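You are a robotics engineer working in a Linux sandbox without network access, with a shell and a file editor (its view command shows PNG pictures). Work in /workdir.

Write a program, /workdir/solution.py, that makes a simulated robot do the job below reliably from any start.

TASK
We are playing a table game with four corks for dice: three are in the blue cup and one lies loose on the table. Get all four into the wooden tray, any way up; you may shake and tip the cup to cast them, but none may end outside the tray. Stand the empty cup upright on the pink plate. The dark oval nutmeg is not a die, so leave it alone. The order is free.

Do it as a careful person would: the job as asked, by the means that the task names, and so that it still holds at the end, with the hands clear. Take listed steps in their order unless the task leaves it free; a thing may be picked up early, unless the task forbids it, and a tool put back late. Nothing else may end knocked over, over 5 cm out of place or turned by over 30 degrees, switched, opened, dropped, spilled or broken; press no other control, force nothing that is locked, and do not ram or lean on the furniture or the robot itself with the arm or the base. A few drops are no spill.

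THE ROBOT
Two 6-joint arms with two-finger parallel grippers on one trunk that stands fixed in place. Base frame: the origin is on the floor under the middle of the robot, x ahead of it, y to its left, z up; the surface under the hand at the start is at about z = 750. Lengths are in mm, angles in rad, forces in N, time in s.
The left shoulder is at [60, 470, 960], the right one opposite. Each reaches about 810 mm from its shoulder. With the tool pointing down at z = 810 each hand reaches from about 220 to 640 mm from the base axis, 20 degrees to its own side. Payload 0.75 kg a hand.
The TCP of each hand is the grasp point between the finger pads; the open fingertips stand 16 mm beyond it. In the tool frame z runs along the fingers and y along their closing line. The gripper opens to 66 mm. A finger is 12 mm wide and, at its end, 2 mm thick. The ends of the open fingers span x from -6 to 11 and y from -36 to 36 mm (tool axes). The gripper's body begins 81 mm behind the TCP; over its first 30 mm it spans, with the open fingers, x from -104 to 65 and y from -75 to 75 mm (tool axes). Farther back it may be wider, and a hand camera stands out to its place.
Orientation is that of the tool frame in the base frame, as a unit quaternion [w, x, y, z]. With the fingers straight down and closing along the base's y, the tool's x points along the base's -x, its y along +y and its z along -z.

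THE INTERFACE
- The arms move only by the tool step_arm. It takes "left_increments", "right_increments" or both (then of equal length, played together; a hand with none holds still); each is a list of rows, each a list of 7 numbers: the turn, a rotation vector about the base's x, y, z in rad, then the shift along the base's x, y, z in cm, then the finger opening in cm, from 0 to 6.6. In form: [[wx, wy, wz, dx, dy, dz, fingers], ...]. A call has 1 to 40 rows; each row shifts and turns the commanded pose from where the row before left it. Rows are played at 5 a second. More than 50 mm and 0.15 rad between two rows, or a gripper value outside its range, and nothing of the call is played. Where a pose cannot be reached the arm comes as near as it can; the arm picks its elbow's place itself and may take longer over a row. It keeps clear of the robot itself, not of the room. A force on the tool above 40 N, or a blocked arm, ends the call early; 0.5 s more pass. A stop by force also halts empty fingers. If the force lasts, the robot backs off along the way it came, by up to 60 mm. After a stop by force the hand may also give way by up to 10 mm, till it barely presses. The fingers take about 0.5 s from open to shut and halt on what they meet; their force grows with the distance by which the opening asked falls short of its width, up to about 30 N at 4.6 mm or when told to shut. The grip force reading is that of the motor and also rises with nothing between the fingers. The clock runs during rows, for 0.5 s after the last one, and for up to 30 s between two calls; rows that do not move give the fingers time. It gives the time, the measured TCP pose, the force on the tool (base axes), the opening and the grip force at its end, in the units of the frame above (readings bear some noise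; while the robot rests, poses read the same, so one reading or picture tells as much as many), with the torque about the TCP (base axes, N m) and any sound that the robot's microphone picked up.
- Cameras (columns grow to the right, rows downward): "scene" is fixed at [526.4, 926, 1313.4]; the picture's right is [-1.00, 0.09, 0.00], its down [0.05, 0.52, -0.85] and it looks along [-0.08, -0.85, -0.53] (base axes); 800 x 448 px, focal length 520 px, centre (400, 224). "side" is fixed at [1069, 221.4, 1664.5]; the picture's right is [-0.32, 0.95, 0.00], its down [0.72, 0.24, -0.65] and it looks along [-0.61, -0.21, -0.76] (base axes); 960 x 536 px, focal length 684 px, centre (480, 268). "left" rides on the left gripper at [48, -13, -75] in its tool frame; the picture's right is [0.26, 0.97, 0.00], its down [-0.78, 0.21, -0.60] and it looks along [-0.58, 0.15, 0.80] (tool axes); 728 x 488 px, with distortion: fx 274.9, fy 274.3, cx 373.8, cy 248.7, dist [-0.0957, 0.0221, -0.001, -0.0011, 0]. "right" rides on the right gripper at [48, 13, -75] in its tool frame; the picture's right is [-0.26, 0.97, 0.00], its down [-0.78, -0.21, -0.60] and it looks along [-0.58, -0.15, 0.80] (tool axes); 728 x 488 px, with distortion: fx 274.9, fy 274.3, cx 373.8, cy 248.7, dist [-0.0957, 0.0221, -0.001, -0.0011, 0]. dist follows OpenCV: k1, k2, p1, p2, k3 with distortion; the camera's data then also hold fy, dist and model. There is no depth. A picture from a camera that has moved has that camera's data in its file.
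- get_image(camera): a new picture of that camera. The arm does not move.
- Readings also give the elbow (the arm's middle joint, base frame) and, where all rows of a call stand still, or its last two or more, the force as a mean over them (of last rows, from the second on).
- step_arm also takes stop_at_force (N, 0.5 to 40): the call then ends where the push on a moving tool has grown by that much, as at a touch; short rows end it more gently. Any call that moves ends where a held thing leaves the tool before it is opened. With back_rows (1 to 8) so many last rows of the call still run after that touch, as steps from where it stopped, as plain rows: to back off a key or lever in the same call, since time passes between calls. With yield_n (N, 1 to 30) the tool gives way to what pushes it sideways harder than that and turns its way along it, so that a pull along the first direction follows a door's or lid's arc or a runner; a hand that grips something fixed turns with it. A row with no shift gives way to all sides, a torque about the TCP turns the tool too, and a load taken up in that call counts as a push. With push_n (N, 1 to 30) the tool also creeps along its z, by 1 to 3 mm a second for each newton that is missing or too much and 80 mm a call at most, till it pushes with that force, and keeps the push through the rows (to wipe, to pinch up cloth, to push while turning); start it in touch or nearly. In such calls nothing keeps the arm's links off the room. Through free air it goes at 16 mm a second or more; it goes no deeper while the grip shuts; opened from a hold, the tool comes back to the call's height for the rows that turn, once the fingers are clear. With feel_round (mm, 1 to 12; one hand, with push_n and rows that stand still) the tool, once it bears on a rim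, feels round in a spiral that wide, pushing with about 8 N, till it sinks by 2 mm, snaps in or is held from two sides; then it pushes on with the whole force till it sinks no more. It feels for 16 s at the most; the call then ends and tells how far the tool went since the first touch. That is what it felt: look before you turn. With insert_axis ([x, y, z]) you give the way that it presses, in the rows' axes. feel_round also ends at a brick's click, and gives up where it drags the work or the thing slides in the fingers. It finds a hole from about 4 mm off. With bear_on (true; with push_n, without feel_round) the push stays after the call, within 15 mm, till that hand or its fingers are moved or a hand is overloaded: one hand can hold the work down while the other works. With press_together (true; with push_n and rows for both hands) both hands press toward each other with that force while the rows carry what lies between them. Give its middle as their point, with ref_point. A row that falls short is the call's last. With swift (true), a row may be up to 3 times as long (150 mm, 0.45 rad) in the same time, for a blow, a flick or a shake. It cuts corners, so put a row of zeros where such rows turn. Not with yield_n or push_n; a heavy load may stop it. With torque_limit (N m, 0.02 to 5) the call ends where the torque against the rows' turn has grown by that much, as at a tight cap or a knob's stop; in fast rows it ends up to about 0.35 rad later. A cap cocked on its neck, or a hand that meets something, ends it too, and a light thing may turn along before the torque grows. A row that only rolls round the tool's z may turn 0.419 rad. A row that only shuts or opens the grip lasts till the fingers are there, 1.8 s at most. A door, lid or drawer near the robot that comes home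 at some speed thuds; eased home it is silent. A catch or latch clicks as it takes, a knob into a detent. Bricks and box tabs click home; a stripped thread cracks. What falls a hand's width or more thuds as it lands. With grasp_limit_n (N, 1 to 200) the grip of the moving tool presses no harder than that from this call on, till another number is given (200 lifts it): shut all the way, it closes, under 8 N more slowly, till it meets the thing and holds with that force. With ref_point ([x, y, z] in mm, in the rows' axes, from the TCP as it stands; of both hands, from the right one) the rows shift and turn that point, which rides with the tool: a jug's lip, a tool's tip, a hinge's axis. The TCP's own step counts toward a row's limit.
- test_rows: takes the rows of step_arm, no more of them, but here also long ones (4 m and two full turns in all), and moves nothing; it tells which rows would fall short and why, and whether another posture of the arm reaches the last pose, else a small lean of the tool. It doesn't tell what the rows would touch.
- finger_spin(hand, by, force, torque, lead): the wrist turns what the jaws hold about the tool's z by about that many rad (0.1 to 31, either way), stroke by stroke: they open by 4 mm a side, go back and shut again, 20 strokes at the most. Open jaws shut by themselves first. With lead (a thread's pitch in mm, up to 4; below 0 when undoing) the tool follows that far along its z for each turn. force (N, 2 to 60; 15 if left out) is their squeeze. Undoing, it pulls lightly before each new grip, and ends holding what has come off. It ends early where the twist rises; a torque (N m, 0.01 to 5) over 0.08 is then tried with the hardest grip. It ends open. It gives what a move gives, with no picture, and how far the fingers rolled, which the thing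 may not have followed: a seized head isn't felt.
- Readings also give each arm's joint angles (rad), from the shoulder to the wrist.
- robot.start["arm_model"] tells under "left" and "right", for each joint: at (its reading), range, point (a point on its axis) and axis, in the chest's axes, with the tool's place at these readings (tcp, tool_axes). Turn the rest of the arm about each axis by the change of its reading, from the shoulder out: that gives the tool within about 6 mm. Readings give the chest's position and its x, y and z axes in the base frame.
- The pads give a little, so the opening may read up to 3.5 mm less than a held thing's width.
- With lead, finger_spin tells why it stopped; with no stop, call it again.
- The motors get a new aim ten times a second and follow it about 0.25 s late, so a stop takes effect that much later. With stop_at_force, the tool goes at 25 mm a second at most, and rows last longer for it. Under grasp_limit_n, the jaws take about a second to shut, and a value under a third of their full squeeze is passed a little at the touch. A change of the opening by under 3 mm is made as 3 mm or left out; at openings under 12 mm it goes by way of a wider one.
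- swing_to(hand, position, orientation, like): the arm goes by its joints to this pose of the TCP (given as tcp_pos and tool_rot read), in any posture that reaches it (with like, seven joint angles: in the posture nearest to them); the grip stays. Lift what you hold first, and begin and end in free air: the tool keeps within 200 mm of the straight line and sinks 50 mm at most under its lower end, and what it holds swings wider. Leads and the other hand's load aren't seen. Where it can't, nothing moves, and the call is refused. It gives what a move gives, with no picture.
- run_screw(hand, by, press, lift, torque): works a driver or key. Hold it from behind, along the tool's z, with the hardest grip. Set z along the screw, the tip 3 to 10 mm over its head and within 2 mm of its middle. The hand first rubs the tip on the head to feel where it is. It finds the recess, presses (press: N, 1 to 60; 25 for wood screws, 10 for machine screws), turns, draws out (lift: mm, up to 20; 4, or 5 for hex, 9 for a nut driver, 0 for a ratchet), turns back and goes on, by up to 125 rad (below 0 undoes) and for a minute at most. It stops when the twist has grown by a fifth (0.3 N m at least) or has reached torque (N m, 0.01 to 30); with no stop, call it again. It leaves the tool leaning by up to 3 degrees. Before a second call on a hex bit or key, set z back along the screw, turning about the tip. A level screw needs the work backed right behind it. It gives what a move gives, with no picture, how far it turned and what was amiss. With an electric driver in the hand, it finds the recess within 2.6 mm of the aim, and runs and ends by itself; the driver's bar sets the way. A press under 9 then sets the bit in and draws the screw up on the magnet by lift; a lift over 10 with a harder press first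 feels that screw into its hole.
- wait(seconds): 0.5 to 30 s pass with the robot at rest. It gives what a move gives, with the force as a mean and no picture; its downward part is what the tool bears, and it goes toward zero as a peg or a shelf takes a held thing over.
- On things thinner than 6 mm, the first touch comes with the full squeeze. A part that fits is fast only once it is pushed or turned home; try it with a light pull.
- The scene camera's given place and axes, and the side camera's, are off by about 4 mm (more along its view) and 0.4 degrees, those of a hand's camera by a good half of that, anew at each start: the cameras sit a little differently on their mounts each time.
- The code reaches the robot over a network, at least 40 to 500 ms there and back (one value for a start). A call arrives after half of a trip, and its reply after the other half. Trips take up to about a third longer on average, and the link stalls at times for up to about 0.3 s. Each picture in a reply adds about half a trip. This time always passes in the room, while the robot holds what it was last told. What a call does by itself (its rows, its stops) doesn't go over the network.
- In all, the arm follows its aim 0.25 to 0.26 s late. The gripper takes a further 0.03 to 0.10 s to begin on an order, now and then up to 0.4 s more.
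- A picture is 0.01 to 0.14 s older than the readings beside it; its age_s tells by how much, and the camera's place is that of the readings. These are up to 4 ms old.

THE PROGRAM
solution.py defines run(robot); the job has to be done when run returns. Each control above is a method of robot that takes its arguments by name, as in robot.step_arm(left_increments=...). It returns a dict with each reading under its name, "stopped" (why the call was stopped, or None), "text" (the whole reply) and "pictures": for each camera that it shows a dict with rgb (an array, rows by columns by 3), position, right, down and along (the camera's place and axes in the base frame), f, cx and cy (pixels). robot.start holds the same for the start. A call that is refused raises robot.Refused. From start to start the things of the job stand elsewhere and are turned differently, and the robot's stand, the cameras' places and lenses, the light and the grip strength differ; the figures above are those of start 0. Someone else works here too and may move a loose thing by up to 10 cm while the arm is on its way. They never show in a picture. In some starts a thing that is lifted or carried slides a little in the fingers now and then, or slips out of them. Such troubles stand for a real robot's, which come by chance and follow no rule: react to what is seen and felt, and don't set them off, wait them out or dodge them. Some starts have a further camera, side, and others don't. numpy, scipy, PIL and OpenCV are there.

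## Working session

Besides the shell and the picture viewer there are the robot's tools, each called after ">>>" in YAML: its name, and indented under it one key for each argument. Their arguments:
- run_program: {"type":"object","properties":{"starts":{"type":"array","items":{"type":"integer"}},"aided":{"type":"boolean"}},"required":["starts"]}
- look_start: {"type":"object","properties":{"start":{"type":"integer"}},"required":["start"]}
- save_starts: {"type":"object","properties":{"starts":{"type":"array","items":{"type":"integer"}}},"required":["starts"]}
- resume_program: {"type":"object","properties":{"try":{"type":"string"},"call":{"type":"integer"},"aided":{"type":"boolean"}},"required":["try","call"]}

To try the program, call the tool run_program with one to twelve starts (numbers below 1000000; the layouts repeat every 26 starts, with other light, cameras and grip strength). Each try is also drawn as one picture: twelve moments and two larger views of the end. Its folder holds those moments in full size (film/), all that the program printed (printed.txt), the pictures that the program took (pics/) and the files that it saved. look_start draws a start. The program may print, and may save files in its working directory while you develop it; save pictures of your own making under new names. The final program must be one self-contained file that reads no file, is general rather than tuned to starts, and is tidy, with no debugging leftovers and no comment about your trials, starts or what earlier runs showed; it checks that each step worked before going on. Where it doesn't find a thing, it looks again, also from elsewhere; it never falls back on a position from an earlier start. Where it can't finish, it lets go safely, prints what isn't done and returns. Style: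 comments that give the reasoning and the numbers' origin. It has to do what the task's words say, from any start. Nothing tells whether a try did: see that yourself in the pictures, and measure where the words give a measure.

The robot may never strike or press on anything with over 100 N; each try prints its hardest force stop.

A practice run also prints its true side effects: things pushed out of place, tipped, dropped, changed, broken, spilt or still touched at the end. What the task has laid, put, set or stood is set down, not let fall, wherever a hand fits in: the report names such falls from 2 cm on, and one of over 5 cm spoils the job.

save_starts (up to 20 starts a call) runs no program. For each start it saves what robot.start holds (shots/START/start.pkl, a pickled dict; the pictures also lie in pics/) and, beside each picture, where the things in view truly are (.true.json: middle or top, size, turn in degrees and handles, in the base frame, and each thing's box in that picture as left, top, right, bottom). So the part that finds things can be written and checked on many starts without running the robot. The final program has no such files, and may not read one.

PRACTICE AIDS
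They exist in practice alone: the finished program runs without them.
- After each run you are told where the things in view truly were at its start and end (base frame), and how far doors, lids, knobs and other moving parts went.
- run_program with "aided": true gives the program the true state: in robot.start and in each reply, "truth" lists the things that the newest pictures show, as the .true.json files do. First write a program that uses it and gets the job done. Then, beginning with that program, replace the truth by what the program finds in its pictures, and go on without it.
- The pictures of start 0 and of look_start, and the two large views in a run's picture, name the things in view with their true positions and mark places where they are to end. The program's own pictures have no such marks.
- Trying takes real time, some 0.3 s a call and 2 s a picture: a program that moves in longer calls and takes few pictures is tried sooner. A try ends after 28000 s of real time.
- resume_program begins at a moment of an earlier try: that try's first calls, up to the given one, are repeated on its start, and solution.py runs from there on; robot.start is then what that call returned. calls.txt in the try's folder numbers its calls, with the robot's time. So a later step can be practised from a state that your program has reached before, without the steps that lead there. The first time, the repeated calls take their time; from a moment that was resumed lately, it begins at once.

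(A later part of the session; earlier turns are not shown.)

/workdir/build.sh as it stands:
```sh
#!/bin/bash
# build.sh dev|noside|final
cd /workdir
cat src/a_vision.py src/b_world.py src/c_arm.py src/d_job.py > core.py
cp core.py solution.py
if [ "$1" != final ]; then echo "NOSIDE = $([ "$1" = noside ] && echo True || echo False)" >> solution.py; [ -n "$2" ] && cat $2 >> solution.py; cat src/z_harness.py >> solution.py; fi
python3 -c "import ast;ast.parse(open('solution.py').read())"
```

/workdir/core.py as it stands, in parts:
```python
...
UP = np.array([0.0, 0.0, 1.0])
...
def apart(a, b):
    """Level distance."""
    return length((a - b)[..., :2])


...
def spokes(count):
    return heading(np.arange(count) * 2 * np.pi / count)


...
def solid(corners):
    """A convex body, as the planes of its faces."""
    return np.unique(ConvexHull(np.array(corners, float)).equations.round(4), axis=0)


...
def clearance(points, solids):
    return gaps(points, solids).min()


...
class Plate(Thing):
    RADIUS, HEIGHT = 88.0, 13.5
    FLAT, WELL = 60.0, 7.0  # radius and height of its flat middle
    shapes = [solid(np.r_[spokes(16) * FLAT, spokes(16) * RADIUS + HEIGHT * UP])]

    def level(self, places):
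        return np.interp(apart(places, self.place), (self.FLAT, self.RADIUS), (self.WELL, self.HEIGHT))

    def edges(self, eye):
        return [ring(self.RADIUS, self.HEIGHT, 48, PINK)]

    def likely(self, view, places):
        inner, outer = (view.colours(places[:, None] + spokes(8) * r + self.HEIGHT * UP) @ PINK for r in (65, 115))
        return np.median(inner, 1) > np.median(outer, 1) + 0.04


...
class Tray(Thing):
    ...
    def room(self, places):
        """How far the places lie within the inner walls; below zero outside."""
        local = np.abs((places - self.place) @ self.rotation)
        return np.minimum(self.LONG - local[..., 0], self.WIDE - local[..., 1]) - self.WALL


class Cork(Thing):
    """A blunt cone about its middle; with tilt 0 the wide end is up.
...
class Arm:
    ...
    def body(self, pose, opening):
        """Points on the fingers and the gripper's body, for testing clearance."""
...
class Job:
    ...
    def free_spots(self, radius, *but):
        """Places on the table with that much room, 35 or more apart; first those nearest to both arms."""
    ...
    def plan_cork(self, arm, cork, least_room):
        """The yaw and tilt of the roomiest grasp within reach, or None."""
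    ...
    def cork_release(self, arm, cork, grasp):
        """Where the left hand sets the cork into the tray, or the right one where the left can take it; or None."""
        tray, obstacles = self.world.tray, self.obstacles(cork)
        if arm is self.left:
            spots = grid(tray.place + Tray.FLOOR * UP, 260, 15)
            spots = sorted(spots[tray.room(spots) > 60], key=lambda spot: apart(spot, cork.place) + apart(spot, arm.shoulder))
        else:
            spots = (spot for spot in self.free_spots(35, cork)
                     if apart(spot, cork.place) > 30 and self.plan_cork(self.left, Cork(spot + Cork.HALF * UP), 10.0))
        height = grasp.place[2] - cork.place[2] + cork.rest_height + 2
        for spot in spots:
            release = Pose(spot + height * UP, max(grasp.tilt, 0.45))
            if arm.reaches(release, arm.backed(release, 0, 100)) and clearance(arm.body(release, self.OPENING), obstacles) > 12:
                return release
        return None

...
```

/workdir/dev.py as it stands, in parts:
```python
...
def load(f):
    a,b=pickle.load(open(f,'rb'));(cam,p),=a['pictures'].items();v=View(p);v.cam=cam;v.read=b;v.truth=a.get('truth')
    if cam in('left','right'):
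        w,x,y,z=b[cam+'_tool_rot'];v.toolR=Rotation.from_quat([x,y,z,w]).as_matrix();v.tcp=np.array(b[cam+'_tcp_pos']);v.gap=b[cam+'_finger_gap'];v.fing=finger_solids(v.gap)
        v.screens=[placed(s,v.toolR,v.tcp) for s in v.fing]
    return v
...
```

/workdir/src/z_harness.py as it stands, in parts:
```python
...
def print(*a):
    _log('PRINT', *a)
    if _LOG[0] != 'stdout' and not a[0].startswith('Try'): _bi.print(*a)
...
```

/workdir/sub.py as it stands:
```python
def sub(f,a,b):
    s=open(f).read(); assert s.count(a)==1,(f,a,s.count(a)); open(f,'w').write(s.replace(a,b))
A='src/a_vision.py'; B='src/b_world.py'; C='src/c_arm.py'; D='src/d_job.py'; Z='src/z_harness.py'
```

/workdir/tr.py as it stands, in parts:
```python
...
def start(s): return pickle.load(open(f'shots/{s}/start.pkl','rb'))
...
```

```bash
cd /workdir && cat src/b_world.py; sed -n 283,291p src/d_job.py
```

```text
# ---------------------------------------------------------------- what is known of the table

class Belief:
    """Kalman filter over the states of its members: cameras and things."""

    def __init__(self, *members):
        self.members, self.cov = [], np.zeros((0, 0))
        for member in members:
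            self.add(member)

    def span(self, member):
        start = sum(len(m.state) for m in self.members[:self.members.index(member)])
        return slice(start, start + len(member.state))

    def add(self, member):
        self.members.append(member)
        self.cov = block_diag(self.cov, np.diag(np.square(member.DOUBT)))

    def remove(self, member):
        self.cov = np.delete(np.delete(self.cov, self.span(member), 0), self.span(member), 1)
        self.members.remove(member)

    def loosen(self, member, doubt):
        self.cov[self.span(member), self.span(member)] += np.diag(np.square(doubt))

    @property
    def mean(self):
        return np.concatenate([member.state for member in self.members])

    @mean.setter
    def mean(self, values):
        for member in self.members:
            member.state = values[self.span(member)].copy()

    def fit(self, view, things, spread, camera=None, screens=(), head_start=None):
        """Draw the things' outlines onto the picture's edges, from about spread pixels off.

        Moves the members' states, the camera's too if one is given, and returns the new covariance.
        """
        prior, cov = self.mean, self.cov
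        if head_start is not None:
            self.mean = prior + head_start
        for spread in [*np.geomspace(max(spread, 2.0), 2.0, 2 + int(spread / 2)), 2.0]:
            if camera:
                gain = camera.locate(view)
            rows, misses = [], []
            for thing in things:
                edges, _ = view.visible(thing, [*things, *screens])
                if len(edges) < 8:
                    continue
                offsets, sure, pull = view.measure(edges, spread)
                row = np.zeros((len(edges), len(prior)))
                row[:, self.span(thing)] = np.c_[pull, np.cross(edges[:, POINT] - thing.place, pull) @ thing.turn_axes]
                if camera:
                    row[:, self.span(camera)] = -np.c_[pull, np.cross(edges[:, POINT] - view.eye, pull)] @ gain
                # Neighbouring points share their errors, so each is trusted less than its sharpness suggests.
                noise = np.hypot(spread, 0.8 * length(pull))
                weight = np.sqrt(sure) / (1 + (offsets / (0.7 * noise)) ** 2) / noise
                rows.append(row * weight[:, None])
                misses.append(offsets * weight)
            if not rows:
                break
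            rows, misses = np.concatenate(rows), np.concatenate(misses)
            cov = np.linalg.solve(np.eye(len(prior)) + self.cov @ rows.T @ rows, self.cov)
            self.mean = prior + cov @ rows.T @ (misses + rows @ (self.mean - prior))
        if camera:
            camera.locate(view)
        return (cov + cov.T) / 2


class FixedCamera:
    """State: shift and turn from its given place, which is off by about 4 mm and 0.4 degrees."""
    DOUBT = (5.0,) * 3 + (0.006,) * 3
    DRIFT = (0.3,) * 3 + (0.0003,) * 3

    def __init__(self, name, picture):
        self.name, self.given, self.state = name, View(picture), np.zeros(6)

    def view(self, picture):
        return View(picture)

    def locate(self, view):
        """Put the view where the state says; give its shift and turn for each unit of state."""
        view.eye, view.axes = self.given.eye + self.state[:3], self.given.axes @ turn(self.state[3:]).T
        return np.eye(6)


class World:
    """Where the cup, the plate and the tray are, and where the cameras truly are."""
    MIDDLE, REACH = np.array([520.0, 50.0, TABLE]), 580  # covers all that the arms can get at, and the tray
    # The support of a true outline is 0.6 to 0.95, that of a wrong one about 0.2; that of
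    # the cup in a wrong posture reaches 0.6.
    SURE, FOUND, LOST = 0.7, 0.5, 0.3

    def __init__(self, cameras):
        self.belief = Belief(*cameras)
        self.known = {}

    cup = property(lambda self: self.known.get(Cup))
    plate = property(lambda self: self.known.get(Plate))
    tray = property(lambda self: self.known.get(Tray))
    things = property(lambda self: list(self.known.values()))

    def forget(self, kind):
        if kind in self.known:
            self.belief.remove(self.known.pop(kind))

    def learn(self, thing):
        kind = Cup if isinstance(thing, Cup) else type(thing)
        self.forget(kind)
        self.known[kind] = thing
        self.belief.add(thing)

    def surface(self, places):
        """What a thing at these places would rest on."""
        index = np.full(np.shape(places)[:-1], ON_TABLE)
        if self.tray:
            index = np.where(self.tray.room(places) > -Tray.WALL, IN_TRAY, index)
        if self.plate:
            index = np.where(apart(places, self.plate.place) < Plate.RADIUS, ON_PLATE, index)
        return index

    def ground(self, places):
        dish = self.plate.level(places) if self.plate else 0.0
        return TABLE + np.choose(self.surface(places), [0.0, Tray.FLOOR, dish])

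    def take_in(self, camera, picture, held_cup=None):
        """Bring everything up to date with a picture. The view's seen lists the kinds that it confirms."""
        view = camera.view(picture)
        for member in (camera, *self.things):
            self.belief.loosen(member, member.DRIFT)
        camera.locate(view)
        if held_cup:
            view.free &= ~view.covered(held_cup.solids(), 5.0)

        # A trial fit places the camera well enough to tell which things are not where they were.
        prior, before = self.belief.mean, camera.state
        self.align(view, camera)
        aligned = {member: member.state for member in self.belief.members}
        view.seen, found = set(), []
        for kind in (Tray, Plate) if held_cup else (Tray, Plate, Cup):
            thing = self.known.get(kind)
            support, share = view.support(thing, self.things) if thing else (0.0, 1.0)
            if support < self.SURE and share > 0.3:
                for model in (Cup, TippedCup) if kind is Cup else (kind,):
                    other, better = self.search(view, model, thing)
                    if better > max(self.FOUND, support + 0.15):
                        found.append(other)
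                        support = better
            if support > self.LOST:
                view.seen.add(kind)
        self.belief.mean = prior
        for thing in found:
            self.learn(thing)
        head_start = np.concatenate([aligned.get(m, m.state) - m.state for m in self.belief.members])
        seen = [thing for kind, thing in self.known.items() if kind in view.seen]
        self.belief.cov = self.belief.fit(view, seen, 3, camera, self.things, head_start)
        return view

    def align(self, view, camera):
        """Fit from the best of many guesses that are drawn from the present doubt."""
        parts = [(thing, view.visible(thing, self.things)[0]) for thing in self.things]
        parts = [(thing, edges[::1 + len(edges) // 60]) for thing, edges in parts if len(edges) >= 8]
        if not parts:
            return
        prior = self.belief.mean
        guesses = np.random.default_rng(0).multivariate_normal(0 * prior, self.belief.cov, 3000, check_valid="ignore")
        guesses[0] = 0
        moves = guesses[:, self.belief.span(camera)] @ camera.locate(view).T
        points = np.concatenate([edges[:, POINT] + guesses[:, None, self.belief.span(thing)][..., :3]
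                                 for thing, edges in parts], 1)
        pixels = view.project(points - moves[:, None, :3] - np.cross(moves[:, None, 3:], points - view.eye))
        edges = np.concatenate([edges for _, edges in parts])
        spread = np.clip(0.5 * np.median(length(pixels - pixels[0])), 3, 8)
        scores = view.agreement(pixels, view.normals(edges)[1] * spread, edges[:, CUE])
        results = []
        for guess in guesses[[0, *np.argsort(-scores)[:int(spread) - 1]]]:
            self.belief.mean = prior
            self.belief.fit(view, self.things, spread, camera, head_start=guess)
            results.append((sum(view.support(thing, self.things)[0] * len(edges) for thing, edges in parts),
                            self.belief.mean))
        self.belief.mean = max(results, key=first)[1]
        camera.locate(view)

    def search(self, view, model, known):
        """The best match for a cup, plate or tray in the view, and its support."""
        step = {Plate: 10, Tray: 18}.get(model, 7)
        places = grid(self.MIDDLE, self.REACH, step)
        if issubclass(model, Cup):  # it may have slipped from the hand onto anything
            places[:, 2] = self.ground(places)
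        elif known:  # someone may have moved it by 10 cm
            places = places[apart(places, known.place) < 140]
        places = places[model().likely(view, places)]
        if model is TippedCup:
            guesses = [TippedCup.resting(*angles) for angles in product(np.arange(0, 2 * np.pi, 0.3), model.TILTS)]
        else:
            guesses = [model(yaw=yaw) for yaw in (np.arange(0, np.pi, 0.1) if model is Tray else [(known or model()).yaw])]
        hits = []
        for guess in guesses:
            origins = places + guess.place
            scores = view.sweep(guess, origins, step)
            hits += [(scores[i], model(origins[i], *guess.state[3:])) for i in np.argsort(-scores)[:3]]
        others = [thing for thing in self.things if thing is not known]
        best = None, 0.0
        for _, thing in sorted(hits, key=first, reverse=True)[:6]:
            Belief(thing).fit(view, [thing], 0.7 * step * view.scale(thing.place), screens=others)
            support, share = view.support(thing, others)
            # A tipped cup has the freedom to fit a part of an upright one, or the whole with no tilt.
            doubtful = model is TippedCup and (share < 0.7 or support < 0.6 or thing.tilt < 0.2)
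            if share > 0.4 and support > best[1] and not doubtful:
                best = thing, support
        return best

    def find_handle(self, view):
        """Turn the cup to where its handle shows; only a near view from above can tell."""
        cup = self.cup
        if view.scale(cup.place) < 0.6 or apart(view.eye, cup.place) > 1.5 * (view.eye - cup.place)[2]:
            return
        axis, fits = np.eye(6)[5 if cup.tilt else 3], [(0.0, 0.0)]
        for angle in np.arange(-np.pi, np.pi, 0.03):
            handle = Handle(cup.place, *(cup.state + angle * axis)[3:])
            # The edges of the plate and the tray can fit as well, but there is no blue between them.
            if np.median(view.colours(handle.at(Cup.HANDLE[None, 2:])) @ BLUE) > 0:
                fits.append((view.support(handle)[0] * len(view.visible(handle)[0]) / Handle.POINTS, angle))
        support, angle = max(fits)
        view.hfit, view.hfits = (support, angle), fits
        if support > max(cup.handle_support, 0.4):  # a handle that shows gives 0.45 to 0.95, a wrong angle under 0.37
            cup.handle_support = support
            if abs(angle) > 0.06:
                cup.state += angle * axis
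                self.belief.loosen(cup, 0.1 * axis)

    def corks(self, view):
        """The corks outside the cup that the view shows."""
        if self.tray and Tray not in view.seen and view.visible(self.tray)[1] > 0.3:
            return []  # the hand is not where it is thought to be, so the tray's corners could pass for corks
        return CorkSearch(self, view).among(grid(self.MIDDLE, self.REACH, 3.5), expected=False)

    def follow(self, view, cork, reach):
        """The same cork as a nearer view shows it, or None."""
        found = CorkSearch(self, view).among(grid(cork.place, reach, 3.5), expected=True)
        return min(found, key=lambda other: apart(other.place, cork.place), default=None)

    def cup_is_empty(self, view):
        """Whether the view shows nothing tan in the cup; None where it can't tell."""
        if self.cup.tilt:
            return None
        mouth = self.cup.place + Cup.HEIGHT * UP
        inside = grid(mouth, Cup.RADIUS - 8, 2)
        slant = np.arctan2(apart(view.eye, mouth), (view.eye - mouth)[2])
        if slant > 1.1 or view.shows(view.project(inside)).mean() < 0.9:
            return None
        if np.mean(view.colours(inside[None]) @ BLUE < -0.15) > 0.015:
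            return False
        return True if slant < 0.6 else None  # from 0.7 on the rim can hide a cork on the bottom


class CorkSearch:
    """Finds the corks in one view by comparing it with rendered ones, the clearest first."""
    CUES = np.c_[LIGHT, 1.5 * TAN, 1.5 * PINK]  # hue counts for more, as shadows leave it alone

    def __init__(self, world, view):
        self.world, self.view = world, view
        self.screens = solids_of([world.cup, world.tray])
        # Things and their shadows don't count as the ground around a cork; on the plate, only the plate does.
        plate = solids_of([world.plate])
        self.clutter = view.covered(self.screens, 12.0) | np.array([view.covered(plate, 12.0), ~view.covered(plate)])
        self.postures = [Cork(), Cork(tilt=np.pi)] + [Cork(yaw=k * 2 * np.pi / 9, tilt=Cork.LYING) for k in range(9)]

    def among(self, places, expected):
        """The corks at these places. An expected one may lie in the hand's shadow, so less is asked of it."""
        least = 0.5 if expected else 0.65  # a cork scores 0.7 to 0.95, a shadow or an edge up to 0.63
        places, corks = self.possible(places), []
        scores = self.rough_scores(places)
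        for _ in range(24):
            if not len(places) or scores.max() < least - 0.1:
                break
            near = apart(places, places[scores.max(0).argmax()]) < 15
            score, cork = max((self.fit(self.postures[k], places[near][scores[k, near].argmax()])
                               for k in {0, 1, *np.argsort(-scores[:, near].max(1))[:2]}), key=first)
            cork.support = score
            if score > least and (expected or self.has_colour(cork) and self.stripe_score(cork) < score - 0.25):
                corks.append(cork)
                self.screens += cork.solids()
                self.clutter |= self.view.covered(cork.solids(), 4.0)
                around = apart(places, cork.place) < 50
                scores[:, around] = self.rough_scores(places[around])
                near = gaps(places + 10 * UP, cork.solids()) < 7
            places, scores = places[~near], scores[:, ~near]
        # A match that later finds turn out to hide was made up of parts of those.
        return [cork for index, cork in enumerate(corks) if self.hidden_share(cork, corks[index + 1:]) < 0.4]

    def stripe_score(self, cork):
        """How well it also matches 12 to either side, as it does along an edge of the table."""
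        around = cork.place - cork.rest_height * UP + 12 * spokes(36)
        return self.match(Cork(yaw=cork.yaw, tilt=cork.tilt), around, 2, []).reshape(2, -1).min(0).max()

    def hidden_share(self, cork, others):
        points, _, _, on_cork = cork.render(self.view.eye, ON_TABLE, 2, 0.5)
        return hidden(cork.place + points[on_cork], self.view.eye, solids_of(others)).mean()

    def possible(self, places):
        view = self.view
        places[:, 2] = self.world.ground(places)
        # From too far or too flat a cork can't be told from a shadow.
        sight = view.eye - places
        places = places[(length(sight) < 600) & (unit(sight)[:, 2] > 0.45) & view.shows(view.project(places + 12 * UP))]
        places = places[~hidden(places + 12 * UP, view.eye, self.screens) & (gaps(places + 12 * UP, self.screens) > 5)]
        if not len(places):
            return places
        # Every cork shows a dark face or a shadow.
        light = view.colours(places[:, None] + 10 * UP + np.r_[6 * spokes(6), 12 * spokes(10)] @ view.axes) @ LIGHT
        return places[np.ptp(light, axis=1) > 0.35]

    def rough_scores(self, places):
        scores, surface = np.zeros((len(self.postures), len(places))), self.world.surface(places)
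        for cell in self.view.cells(places):
            for group in (cell & (surface == index) for index in np.unique(surface[cell])):
                scores[:, group] = [self.match(like, places[group], 4, []) for like in self.postures]
        return scores

    def fit(self, like, place):
        """The score of the best match close to this posture and place, and that cork."""
        places, fits = grid(place, 3, 1.0), []
        for yaw in like.yaw + np.add.outer([0, np.pi], [-0.12, 0, 0.12]).ravel() if like.lying else [0.0]:
            scores = self.match(Cork(yaw=yaw, tilt=like.tilt), places, 2, self.screens)
            fits.append((scores.max(), Cork(places[scores.argmax()] + like.rest_height * UP, yaw, like.tilt)))
        return max(fits, key=first)

    def match(self, like, places, step, screens):
        """For each place on the ground, the share of the picture's variance that such a cork explains."""
        view = self.view
        like.state[:3] = places.mean(0) + like.rest_height * UP
        blur = np.hypot(1.1 / view.scale(like.place), 0.35 * step)  # of the lens, and for the grid
        surface = self.world.surface(places[len(places) // 2])
        points, colours, weights, on_cork = like.render(view.eye, surface, step, blur)
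        pixels = view.project(places[:, None] + like.rest_height * UP + points)
        weights = weights * view.shows(pixels) * ~hidden(like.place + points, view.eye, screens) + 1e-9
        share = weights.sum(1)
        weights[view.lookup(self.clutter[int(surface == ON_PLATE)], pixels) & ~on_cork] *= 0.02
        weights /= weights.sum(1, keepdims=True)
        seen, wanted = ((values - np.sum(weights[..., None] * values, 1, keepdims=True)) @ self.CUES
                        for values in (view.sample(pixels), colours))
        total, both, own = (np.einsum("nm,nmc,nmc->n", weights, a, b) + 1e-9
                            for a, b in ((seen, seen), (seen, wanted), (wanted, wanted)))
        gain = np.clip(both / own, 0.75, 1.3)  # the cameras differ that much in contrast
        return (2 * gain * both - gain ** 2 * own) / total * np.minimum(share / 0.85, 1)

    def has_colour(self, cork):
        """The nutmeg, knots and shadows are less tan than a cork by 0.15, and corners of wood are lighter."""
        if self.world.surface(cork.place) == ON_PLATE:
            return True  # there the step in hue is a large part of the match itself
        points, colours, _, on_cork = cork.render(self.view.eye, ON_TABLE, 2, 0.5)
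        around = cork.place - cork.rest_height * UP + 32 * spokes(24)
        shown = self.view.shows(self.view.project(around)) & ~hidden(around, self.view.eye, self.screens)
        if not shown.any():
            return False
        top = np.median((self.view.colours(around[None])[0] + Cork.TONES[self.world.surface(around)])[shown], 0)
        miss = np.median((self.view.colours(cork.place + points[None])[0] - colours)[on_cork], 0) + Cork.TONES[ON_TABLE] - top
        light, tan, pink = cork.feat = miss @ np.c_[LIGHT, TAN, PINK]
        return abs(light) < 0.3 and tan - 0.3 * max(light, 0) > -0.1 and abs(pink) < 0.1


    def facing_left(self, spot, aside=0.0):
        """A cup on this spot with its handle toward the left arm."""
        return Cup(spot, self.left.bearing(spot) + np.pi + aside)

    def plate_spots(self):
        middle = self.world.plate.place + Plate.WELL * UP
        return sorted(grid(middle, 25, 8), key=lambda spot: apart(spot, middle))
```

```bash
cd /workdir && cat src/c_arm.py src/z_harness.py; cat ex/slip.py; cat lg.sh
```

```text
# ---------------------------------------------------------------- the arms

# Place of the TCP; tilt of the fingers from straight down; the way they tilt, counted from
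# the line from the shoulder to the TCP; roll about the fingers. Without skew the whole arm
# stays in one plane, where the wrist can pass through its straight posture without spinning.
Pose = namedtuple("Pose", "place tilt skew roll", defaults=(0.0, 0.0))


class Arm:
    """An arm and its camera. State: the offsets of the six joints, then a shift and a turn of the tool."""
    # The readings are off by some mm and 2 to 6 degrees, nearly all of it in the wrist.
    DOUBT = (0.012,) * 3 + (0.05,) * 3 + (5.0,) * 3 + (0.006,) * 3
    DRIFT = (0.0,) * 6 + (1.2,) * 3 + (0.005,) * 3  # what fixed offsets leave unexplained
    JOINTS = [0, 1, 3, 4, 5, 6]  # the third of the seven readings is a dummy

    def __init__(self, robot, name):
        self.robot, self.name, self.state = robot, name, np.zeros(12)
        model, chest = robot.start["arm_model"][name], np.round(robot.start["chest position"])
        self.at, self.limits = (np.array(model[key])[self.JOINTS] for key in ("at", "range"))
        self.pivots = np.array(model["point"])[self.JOINTS] + chest
        self.axes = unit(np.array(model["axis"])[self.JOINTS])
        self.shoulder = self.pivots[1]
        # The model's tool pose bears noise; by design it lies on the last joint's axis.
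        rotation = Rotation.from_matrix(np.transpose(model["tool_axes"])).as_matrix()
        along = self.axes[5] * np.sign(self.axes[5] @ rotation[:, 2])
        self.tool = (self.pivots[4] + along * (along @ (model["tcp"] + chest - self.pivots[4])),
                     turn(np.cross(rotation[:, 2], along)) @ rotation)
        self.read(robot.start)
        self.opening = min(self.gap, 66.0)
        self.command = None  # joints of the commanded pose, once swing has pinned it down
        self.pose = Pose(self.place, 0.0)
        self.seat_camera(robot.start["pictures"][name])

    def read(self, reply):
        self.joints = np.array(reply[self.name + "_joint angles"])[self.JOINTS]
        self.gap = reply[self.name + "_finger_gap"]

    @property
    def holding(self):
        return self.opening == 0 and self.gap > 0.8  # the cup's wall is 5 thick, and the pads give by up to 3.5

    # -- kinematics

    def chain(self, joints):
        """The TCP, the tool's rotation, and the TCP's shift and turn for each rad of each joint."""
        rotation, shift, axes, pivots = np.eye(3), np.zeros(3), [], []
        for axis, pivot, angle in zip(self.axes, self.pivots, joints - self.at):
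            axes.append(rotation @ axis)
            pivots.append(rotation @ pivot + shift)
            rotation = rotation @ turn(axis * angle)
            shift = pivots[-1] - rotation @ pivot
        tcp = rotation @ self.tool[0] + shift
        return tcp, rotation @ self.tool[1], np.c_[np.cross(axes, tcp - np.array(pivots)), axes].T

    def true_chain(self, joints):
        tcp, rotation, gain = self.chain(joints + self.state[:6])
        return tcp + rotation @ self.state[6:9], rotation @ turn(self.state[9:]), gain

    @property
    def place(self):
        return self.true_chain(self.joints)[0]

    def bearing(self, place):
        return np.arctan2(place[1] - self.shoulder[1], place[0] - self.shoulder[0])

    def polar(self, bearing, radius, z):
        return np.r_[(self.shoulder + radius * heading(bearing))[:2], z]

    def rotation(self, pose):
        yaw = self.bearing(pose.place) + pose.skew
        return turn(UP * yaw) @ turn([0, np.pi - pose.tilt, 0]) @ turn(UP * pose.roll)

    def pose_for(self, place, rotation, near=Pose(None, 0.0)):
        """The pose with this rotation whose angles follow on from those of near."""
        skew = near.skew + wrap(np.arctan2(rotation[1, 2], rotation[0, 2]) - self.bearing(place) - near.skew)
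        pose = Pose(place, np.arccos(-rotation[2, 2].clip(-1, 1)), skew, near.roll + skew - near.skew)
        return pose._replace(roll=pose.roll + turn_vector(self.rotation(pose).T @ rotation)[2])

    def backed(self, pose, back=0.0, up=0.0):
        """The pose drawn back along the fingers and raised, with the tool turned as before."""
        place = pose.place - back * self.rotation(pose)[:, 2] + up * UP
        skew = pose.skew + self.bearing(pose.place) - self.bearing(place)
        return pose._replace(place=place, skew=skew)

    def solve(self, pose, spare=0.1):
        """Joint readings that truly put the tool at the pose with that much to spare for corrections, or None."""
        rotation = self.rotation(pose)
        upper_arm, forearm, hand = length(np.diff([*self.pivots[[1, 2, 4]], self.tool[0]], axis=0))
        wrist = pose.place - hand * rotation[:, 2]
        if length(wrist - self.shoulder) > upper_arm + forearm + 10:
            return None
        spin = np.sign(self.axes[5] @ self.tool[1][:, 2])
        joints = np.array([self.bearing(wrist) * self.axes[0, 2], 0.5, 1.5, 0, 0.9 - pose.tilt * np.cos(pose.skew),
                           spin * (pose.roll - pose.skew)])
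        # A rad counts as much as the hand's length. A weak pull on the forearm's roll keeps
        # it from spinning for the sake of a degree where the wrist is nearly straight.
        weights = np.array([1, 1, 1, 200, 200, 200])
        for _ in range(60):
            pull = 15 * np.exp(-(joints[4] / 0.45) ** 2) * np.eye(6)[3]
            tcp, reached, gain = self.true_chain(joints)
            miss = np.r_[pose.place - tcp, turn_vector(rotation @ reached.T)] * weights
            gain = np.vstack([gain * weights[:, None], pull])
            wanted = np.r_[miss, -pull @ (joints + self.state[:6])]
            step = np.linalg.solve(gain.T @ gain + (50 + miss @ miss) * np.eye(6), gain.T @ wanted)
            joints = joints + step
            if length(step) < 2e-4:
                break
        within = np.minimum(joints - self.limits[:, 0], self.limits[:, 1] - joints).min() > 0.02 + spare
        bent = joints[2] > 0.25 + 1.5 * spare  # the elbow keeps some play for the friction's lead
        return joints if within and bent and length(miss[:3]) < 1 and length(miss[3:]) < 12 else None

    def reaches(self, *poses):
        return all(self.solve(pose) is not None for pose in poses)

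    def follows(self, poses):
        """Whether the arm gets through these poses with no joint spinning from one to the next."""
        last = None
        for joints in map(self.solve, poses):
            if joints is None or last is not None and np.abs(joints - last).max() > 0.8:
                return False
            last = joints
        return True

    def body(self, pose, opening):
        """Points on the fingers and the gripper's body, for testing clearance."""
        fingers = np.reshape([Fingers(opening).corners(side) for side in (1, -1)], (2, -1, 4, 3))
        between = [fingers[:, :-1] * share + fingers[:, 1:] * (1 - share) for share in (0.33, 0.67)]
        rails = list(product((-30, 0, 30), np.linspace(-75, 75, 11), (-81, -111)))
        brackets = list(product(np.linspace(-104, 65, 12), (-25, -8, 8, 25), (-81, -96, -111)))
        wrist = list(product((-35, 0, 35), (-35, 0, 35), (-140, -170, -200, -230)))
        points = np.concatenate([np.reshape(part, (-1, 3)) for part in (fingers, between, rails, brackets, wrist)])
        return points @ self.rotation(pose).T + pose.place

    # -- the hand's camera

    def seat_camera(self, picture):
        """Find how the camera sits on the hand (some mm off its given place) from the fingers that it sees."""
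        view, fingers = View(picture), Fingers(self.gap)
        tcp, rotation, _ = self.chain(self.joints)
        view.eye, view.axes = (view.eye - tcp) @ rotation, view.axes @ rotation
        Belief(fingers).fit(view, [fingers], 10)
        self.seat = view.eye - fingers.place, view.axes

    def view(self, picture):
        view = View(picture)
        view.eye, view.axes = self.seat
        view.free &= ~view.covered([solid(Fingers(self.gap).corners(side)) for side in (1, -1)], 4.0)
        return view

    def locate(self, view):
        """Put the view where the state says; give its shift and turn for each unit of state."""
        tcp, rotation, gain = self.true_chain(self.joints)
        view.eye, view.axes = tcp + rotation @ self.seat[0], self.seat[1] @ rotation.T
        gain = np.c_[gain, block_diag(rotation, rotation)]
        gain[:3] += np.cross(gain[3:].T, view.eye - tcp).T
        return gain

    # -- moving

    def call(self, control, **arguments):
        try:
            reply = control(**arguments)
        except self.robot.Refused as refusal:
            raise Stuck(f"the {self.name} arm refused: {refusal}") from refusal
        self.read(reply)
        if reply["stopped"]:
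            self.command = None
            raise Stuck(reply["stopped"])
        return reply["text"]

    def need(self, pose):
        joints = self.solve(pose, 0.0)
        if joints is None:
            raise Stuck(f"the {self.name} hand can't reach {np.round(pose.place)}")
        return joints

    def swing(self, pose):
        """Go through free air by the joints. This also pins down the commanded pose."""
        self.swing_joints(self.need(pose))
        self.pose = pose

    def swing_joints(self, joints):
        tcp, rotation, _ = self.chain(joints)
        self.command = None
        self.call(self.robot.swing_to, hand=self.name, position=tcp.tolist(), like=np.insert(joints, 2, 0).tolist(),
                  orientation=np.roll(Rotation.from_matrix(rotation).as_quat(), 1).tolist())
        self.command = joints

    def move(self, *poses, speed=100.0):
        """Go through the poses along straight lines, at speed mm a second."""
        stations = [self.pose._replace(place=self.place)]
        for pose in poses:
            last = stations[-1]
            count = int(max(length(pose.place - last.place) / 40, length(np.subtract(pose[1:], last[1:])) / 0.3)) + 1
            stations += [Pose(*(a + (b - a) * k / count for a, b in zip(last, pose))) for k in range(1, count + 1)]
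        path = [self.joints, *map(self.need, stations[1:])]
        if self.command is None:
            self.swing_joints(self.joints + self.lead_limits(self.joints).mean(0))
        commands = self.with_lead(self.paced(path, speed))
        try:
            if not self.play(commands + commands[-1:]):
                # The robot's own solver can balk at a straight wrist; going by the joints can't.
                for joints in path[min(self.progress(path) + 1, len(path) - 1):]:
                    self.swing_joints(joints + self.lead_limits(joints).mean(0))
        except Stuck:
            self.pose = stations[self.progress(path)]
            raise
        self.pose = stations[-1]

    def progress(self, path):
        """Index of the joints in the path that put the tool nearest to where it is."""
        tcp, rotation, _ = self.chain(self.joints)
        return int(np.argmin([length(there - tcp) + 200 * length(turn_vector(turned @ rotation.T))
                              for there, turned, _ in map(self.chain, path)]))

    def paced(self, path, speed):
        """Joints for each row of 0.2 s; a row turns the tool by 0.11 rad at most."""
        chains = [self.chain(joints) for joints in path]
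        rows = np.cumsum([0] + [max(length(b[0] - a[0]) / (0.2 * speed), length(turn_vector(b[1] @ a[1].T)) / 0.11, 1e-6)
                                for a, b in zip(chains, chains[1:])])
        ticks = np.linspace(0, rows[-1], int(rows[-1]) + 2)
        return np.transpose([np.interp(ticks, rows, column) for column in np.transpose(path)])

    def lead_limits(self, joints):
        """How far each joint's command has to lead it to turn it down or up against its friction.

        Measured by stepping the joints to and fro; the shoulder's grows with the arm's reach.
        """
        reach = apart(self.chain(joints)[0], self.shoulder)
        return np.array([[-0.002, -0.004 - 7e-5 * reach, -0.012, 0, -0.007, 0], [0.002, -0.004, 0.003, 0, 0.003, 0]])

    def with_lead(self, path):
        lead, commands = self.command - self.joints, []
        for before, joints in zip(path, path[1:]):
            # The lead changes by 0.02 a row at most, so that rows keep within their limit.
            lead = np.clip(lead + np.clip(6 * (joints - before), -0.02, 0.02), *self.lead_limits(joints))
            commands.append(joints + lead)
        return commands

    def play(self, commands):
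        """Play one row for each commanded set of joints. False where the arm fell short."""
        for start in range(0, len(commands), 40):
            batch = commands[start:start + 40]
            chains = [self.chain(joints) for joints in [self.command, *batch]]
            rows = [[*turn_vector(b[1] @ a[1].T).tolist(), *((b[0] - a[0]) / 10).tolist(), self.opening / 10]
                    for a, b in zip(chains, chains[1:])]
            self.command = None
            if "out of reach" in self.call(self.robot.step_arm, **{self.name + "_increments": rows}):
                return False
            self.command = batch[-1]
        return True

    def settle(self, pose, speed=40.0):
        """Move, then work off what friction has left, down to 2 mm."""
        for _ in range(3):
            self.move(pose, speed=speed)
            if length(self.place - pose.place) < 2:
                break

    def retreat(self, height):
        """Back out and rise. This is left to the robot's own solver, which comes as near as it can."""
        tcp, rotation, _ = self.chain(self.joints)
        shifts = [(10 * UP - 40 * rotation[:, 2]) / 4] * 4 + [((height - tcp[2]) * UP - 30 * rotation[:, 2]) / 8] * 8
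        self.command = None
        rows = [[0, 0, 0, *(shift / 10).tolist(), self.opening / 10] for shift in shifts]
        self.call(self.robot.step_arm, **{self.name + "_increments": rows})

    def grip(self, *openings):
        """Take the fingers through these openings, without moving the arm."""
        for self.opening in openings:
            self.call(self.robot.step_arm, **{self.name + "_increments": [[0] * 6 + [self.opening / 10]] * 2})




# ======== development harness (not part of the final program)
import pickle as _pk, time as _tm, traceback as _tb, builtins as _bi
np.set_printoptions(precision=1, suppress=True, linewidth=200)
_LOG = [None]; _R = [None]
def _log(*a):
    if _LOG[0] == 'stdout': _bi.print(*a); return
    with open('log.txt', 'a') as f: _bi.print(*a, file=f)
def print(*a):
    _log('PRINT', *a)
    if _LOG[0] != 'stdout' and not a[0].startswith('Try'): _bi.print(*a)
class _Rec:
    def __init__(s, r):
        s.r = r; s.Refused = r.Refused; s.calls = []; s.last = set()
        s.start = dict(r.start)
        if NOSIDE: s.start['pictures'] = {k: v for k, v in r.start['pictures'].items() if k != 'side'}
        s.truth(s.start)
    def truth(s, o):
        T = {(t['name'][:4], *[int(v) for v in t['centre']], int(t['tilt']), int(t['yaw'])) for t in o.get('truth') or [] if 'centre' in t}
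        if T - s.last: _log('      TRUE', *[' '.join(map(str, t)) + ';' for t in sorted(T - s.last)])
        s.last |= T
    def __getattr__(s, n):
        def f(**kw):
            try: o = getattr(s.r, n)(**kw)
            except s.r.Refused as e:
                s.calls.append((n, kw, str(e))); _log('  REFUSED', n, e); raise
            s.calls.append((n, kw, dict(o)))
            if 't' in o:
                h = kw.get('hand') or ('right' if 'right_increments' in kw else 'left')
                extra = [l for l in o['text'].split('\n') if not l.startswith(('left_', 'right_', 'chest', 't:', 'left joints', 'right joints', 'truth'))]
                _log(f"  {len(s.calls)} {n[:5]} {h[0]} t{o['t']}", np.array(o[h + '_tcp_pos']).round().astype(int), 'q', np.degrees(o[h + '_joint angles'])[[0,1,3,4,5,6]].round().astype(int), 'F', np.round(o[h + '_contact_force']).astype(int), 'gap', o[h + '_finger_gap'], o['stopped'] or '', extra or '')
            s.truth(o)
            return o
        return f
def _wrap(c, n, show):
    g = getattr(c, n, None)
    if g is None: return
    def f(*a, **k):
        t = _tm.process_time(); r = g(*a, **k); show(r, _tm.process_time() - t, *a); return r
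    setattr(c, n, f)
def _enter(c, n):
    g = getattr(c, n)
    def f(*a, **k):
        _log('>', n)
        try: return g(*a, **k)
        except Stuck as e: _log('< STUCK', n, e); raise
    setattr(c, n, f)
_VIEWS = []
_GEO = []
def _ti(v, t, w, cam, pic, held=None):
    import copy
    v.things = [copy.deepcopy(x) for x in w.things]; v.cam = cam.name; v.found = []
    if _LOG[0] == 'stdout': _VIEWS.append(v)
    v.geo = dict(call=len(_R[0].calls) - 1, cam=cam.name, eye=v.eye, axes=v.axes, free=np.packbits(v.free), things=[(type(x).__name__, x.state.copy(), x.tilt) for x in w.things], seen=[k.__name__ for k in v.seen], corks=None); _GEO.append(v.geo)
    _log(f'    look{len(_GEO) - 1} {cam.name} {t:.1f}s', *[f"{type(x).__name__}{'' if k in v.seen else '?'}{x.place}{np.degrees(x.yaw) % 360:.0f}{np.degrees(wrap(x.state[4:])).astype(int) if x.tilt else ''} s%.2f/%.2f" % v.support(x, w.things) for k, x in w.known.items()], 'H%.2f' % w.cup.handle_support if w.cup and w.cup.handle_support else '')
_wrap(World, 'take_in', _ti)
def _ck(r, t, w, v, *a):
    v.found = getattr(v, 'found', []) + r; v.geo['corks'] = a
    _log(f'    corks {t:.1f}s', *[f'{c.place} {np.degrees(c.tilt):.0f} {np.degrees(wrap(c.yaw)):.0f} s{c.support:.2f};' for c in r])
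_wrap(World, 'corks', _ck)
_wrap(World, 'follow', lambda r, t, w, v, c, k: _ck([r] if r else [], t, w, v, c.place, 20))
_wrap(World, 'cup_is_empty', lambda r, t, *a: r is not None and _log('    empty', r))
_wrap(Arm, 'settle', lambda r, t, arm, pose, *a: _log('    settled', arm.place - pose.place, 'at', pose.place, np.round(pose[1:], 2).tolist()))
def _gs(r, t, j, pic):
    arm = j.left
    v = arm.view(pic); arm.locate(v)
    b = max((v.support(j.held_cup(sag, tw))[0], sag, tw) for sag, tw in product(np.arange(-4, 5) * 0.04, (-0.05, 0.0, 0.05)))
    _log(f'    sag {t:.1f}s upright {j.upright_tilt:.2f} best s%.2f rest %.2f tw %.2f' % b)
_wrap(Job, 'gauge_sag', _gs)
_wrap(Job, 'plan_shift', lambda r, t, j, *a: _log(f'    plan_righting {t:.1f}s', *([r[0].name, 'grip', r[1].place.round(), r[1].rotation[:, 2], np.round(j.grip_pose(r[0], r[1], j.world.cup)[1:], 2)] if r else [None])))
for _n in 'survey pick_cork lay_cork pick_cup lift_cup cast stand_cup set_down draw_back shift_cup'.split():
    if hasattr(Job, _n): _enter(Job, _n)
_run = run
def run(robot):
    r = _R[0] = _Rec(robot)
    try: _run(r)
    except Exception:
        _log(_tb.format_exc()); _bi.print('EXC', _tb.format_exc()[-200:])
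    finally:
        if _LOG[0] != 'stdout': _pk.dump((r.start, r.calls, _GEO), open('rec.pkl', 'wb'))

# ---- practice only: let the cup go in mid-lift to exercise the recovery
_lift = Job.lift_cup
def lift_cup(j):
    if hasattr(j, 'd1'): return _lift(j)
    j.d1 = 1; arm = j.left
    rng = np.random.default_rng(int(abs(j.robot.start['left_tcp_pos'][0]) * 10) + len(j.robot.calls))
    start = arm.pose._replace(place=arm.place)
    arm.move(arm.backed(start, 0, 25), speed=40)
    j.look(arm)
    up = rng.uniform(65, 105)
    arm.move(start._replace(place=start.place + up * UP, skew=start.skew * (1 - up / 118)), speed=60)
    arm.grip(rng.uniform(9, 14))
    raise Stuck('practice drop')
Job.lift_cup = lift_cup
#!/bin/bash
# short story of a run
grep -h -e '^>' -e STUCK -e plan_r -e 'PRINT [DN]' -e Error -e REFUSED runs/$1/log.txt | sed 's/survey/S/; s/> //; s/lift_cup//; s/set_down//; s/draw_back//' | cut -c1-150 | tr '\n' ' ' | sed 's/plan_righting/\n  PR/g; s/  */ /g' | uniq -c -f2; echo
```

```bash
cd /workdir && cat > /tmp/e.py <<'EOF'
from sub import *
sub(A,'''    shapes = [solid(np.r_[spokes(16) * FLAT, spokes(16) * RADIUS + HEIGHT * UP])]
''','''    FEET = spokes(8) * FLAT
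    shapes = [solid(np.concatenate([spokes(16) * radius + z * UP
                                    for radius, z in ((FLAT, 0), (RADIUS, HEIGHT - 3), (RADIUS, HEIGHT))]))]
''')
sub(D,'''            spots = sorted(spots[tray.room(spots) > 60], key=lambda spot: apart(spot, cork.place) + apart(spot, arm.shoulder))
        else:
            spots = (spot for spot in self.free_spots(35, cork)
                     if apart(spot, cork.place) > 30 and self.plan_cork(self.left, Cork(spot + Cork.HALF * UP), 10.0))
''','''            spots = sorted(spots[tray.room(spots) > 60], key=lambda spot: apart(spot, cork.place) + apart(spot, arm.shoulder))
        else:
            spots = (spot for spot in self.free_spots(30, cork)
                     if apart(spot, cork.place) > 30 and self.plan_cork(self.left, Cork(spot + Cork.HALF * UP), 7.0))
''')
sub(D,'''clearance(arm.body(release, self.OPENING), obstacles) > 12:''','''clearance(arm.body(release, self.OPENING), obstacles) > (12 if arm is self.left else 6):''')
EOF
PYTHONPATH=. python3 /tmp/e.py && ./build.sh dev && time OMP_NUM_THREADS=1 python3 t29.py a
```

```text
[[352.0, -58.0], [448.0, 2.0], [388.0, -58.0], [328.0, -94.0], [436.0, -34.0], [484.0, -10.0], [364.0, -94.0], [340.0, -130.0], [520.0, -34.0], [556.0, -58.0], [592.0, -82.0]] [[376.0, -10.0], [412.0, 2.0], [364.0, -46.0], [448.0, -10.0], [340.0, -82.0], [328.0, -118.0]]
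     240 290 340 390 440 490 540 590 640 690 740 790
 100 LLL LLL LLL LLL ### ### ### ### ### ### ### ###
  50 LLL LLL L.L CUP ... ### ### ### ### ### ### ###
   0 LLL LLL ... CUP ... R.. ### ### ### ### ### ...
 -50 LLL LLL LLR RR. RR. R.R RRR ..R ### ### ... ...
-100 LRL LLL LrL ... RRR RRR ... RRR R.R ### ... ...
-150 LRL LLR LLL LRL RRR RRR RRR RRR RRR ... ... ...
-200 RRR RRR RRR ... RRR RRR RRR RRR RRR RR. ... ...
-250 RRR RRR RRR RRR ... ... RRR RRR RRR RRR ... ...
-300 RRR RRR RRR RRR RRR RRR RRR RRR RRR RRR RR. ...
-350 RRR RRR RRR RRR RRR RRR RRR RRR RRR RRR RR. ...
real	0m56.101s
user	1m42.608s
sys	0m0.919s
```

```bash
cd /workdir && grep -n "FEET\|free_spots(30" src/*.py && time OMP_NUM_THREADS=1 python3 t29.py b
```

```text
src/a_vision.py:159:    FEET = np.zeros((1, 3))  # points that the table is sure to bear
src/a_vision.py:206:    FEET = spokes(8) * FLAT
src/a_vision.py:311:    FEET = np.array(list(product((-180, 180), (-110, 110), [0])))
src/d_job.py:98:            self.on_table += [place for kind in view.seen for place in self.world.known[kind].at(kind.FEET)]
src/d_job.py:254:            spots = (spot for spot in self.free_spots(30, cork)
[[472.0, 2.0], [508.0, 2.0], [508.0, 38.0], [544.0, 14.0], [544.0, 50.0]] [[472.0, 2.0], [460.0, 38.0], [436.0, 74.0], [508.0, 26.0], [472.0, 74.0], [424.0, 110.0], [508.0, 62.0], [460.0, 110.0]]
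     240 290 340 390 440 490 540 590 640 690 740 790
 100 LLL LLL LLL LLL CUP CUP ### ### ### ### ### ###
  50 LLL LLL LLL LLL CUP ... ... ### ### ### ### ###
   0 LLL LLL LLL LLL LLr rrr ... ... ### ### ### ...
 -50 LLL LLL LLL LLL LrL ... rrr rrr ... ... ... ...
-100 LrL LLL LLL LLL LLL rrr rrr rrr rrr ... ... ...
-150 LrL LLr LLL Lrr rrr ... rrr rrr rrr ... ... ...
-200 rrr rrr rrr rrr rrr rrr ... ... r.r rr. ... ...
-250 rrr rrr rrr rrr rrr rrr rrr rrr rrr rrr ... ...
-300 rrr rrr rrr rrr rrr rrr rrr rrr rrr rrr rr. ...
-350 rrr rrr rrr rrr rrr rrr rrr rrr rrr rrr rr. ...
real	1m24.987s
user	2m31.649s
sys	0m0.840s
```

```bash
cd /workdir && ls shots | tr '\n' ' ' && ls shots/0 shots/0/pics && python3 - <<'EOF'
import pickle,cv2,numpy as np,glob
ims=[]
for s in [0,3,7,11,14,17,20,24]:
    st=pickle.load(open(f'shots/{s}/start.pkl','rb'))
    row=[]
    for c in ('scene','left','right'):
        im=np.asarray(st['pictures'][c]['rgb'])[:,:,::-1]
        row.append(cv2.resize(im,(300,180),interpolation=cv2.INTER_AREA))
    ims.append(np.hstack(row))
    print(s,st['left_tcp_pos'],st['right_tcp_pos'])
cv2.imwrite('v/m.jpg',np.vstack([np.hstack(ims[i:i+2]) for i in range(0,8,2)]))
EOF
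```

```text
0 1 10 11 12 13 14 15 16 17 18 19 2 20 21 22 23 24 25 26 27 28 29 3 30 31 32 33 34 35 36 37 38 39 4 5 6 7 8 9 shots/0:
pics
start.pkl

shots/0/pics:
000_left.json
000_left.png
000_left.true.json
000_right.json
000_right.png
000_right.true.json
000_scene.json
000_scene.png
000_scene.true.json
000_side.json
000_side.png
000_side.true.json
0 [360.3, 212.6, 1051.5] [268.2, -109.9, 1063.9]
3 [315.3, 161.4, 1056.4] [276.4, -88.3, 1056.7]
7 [265.0, 118.9, 1075.6] [400.8, -248.2, 1030.1]
11 [305.1, 180.9, 1100.3] [265.4, -118.0, 1086.5]
14 [326.2, 138.1, 997.7] [301.8, -185.6, 1102.3]
17 [260.7, 126.6, 1102.2] [368.7, -197.7, 1020.5]
20 [361.5, 210.6, 1044.6] [328.0, -133.2, 998.0]
24 [324.8, 141.5, 998.7] [269.6, -107.8, 1071.8]
```

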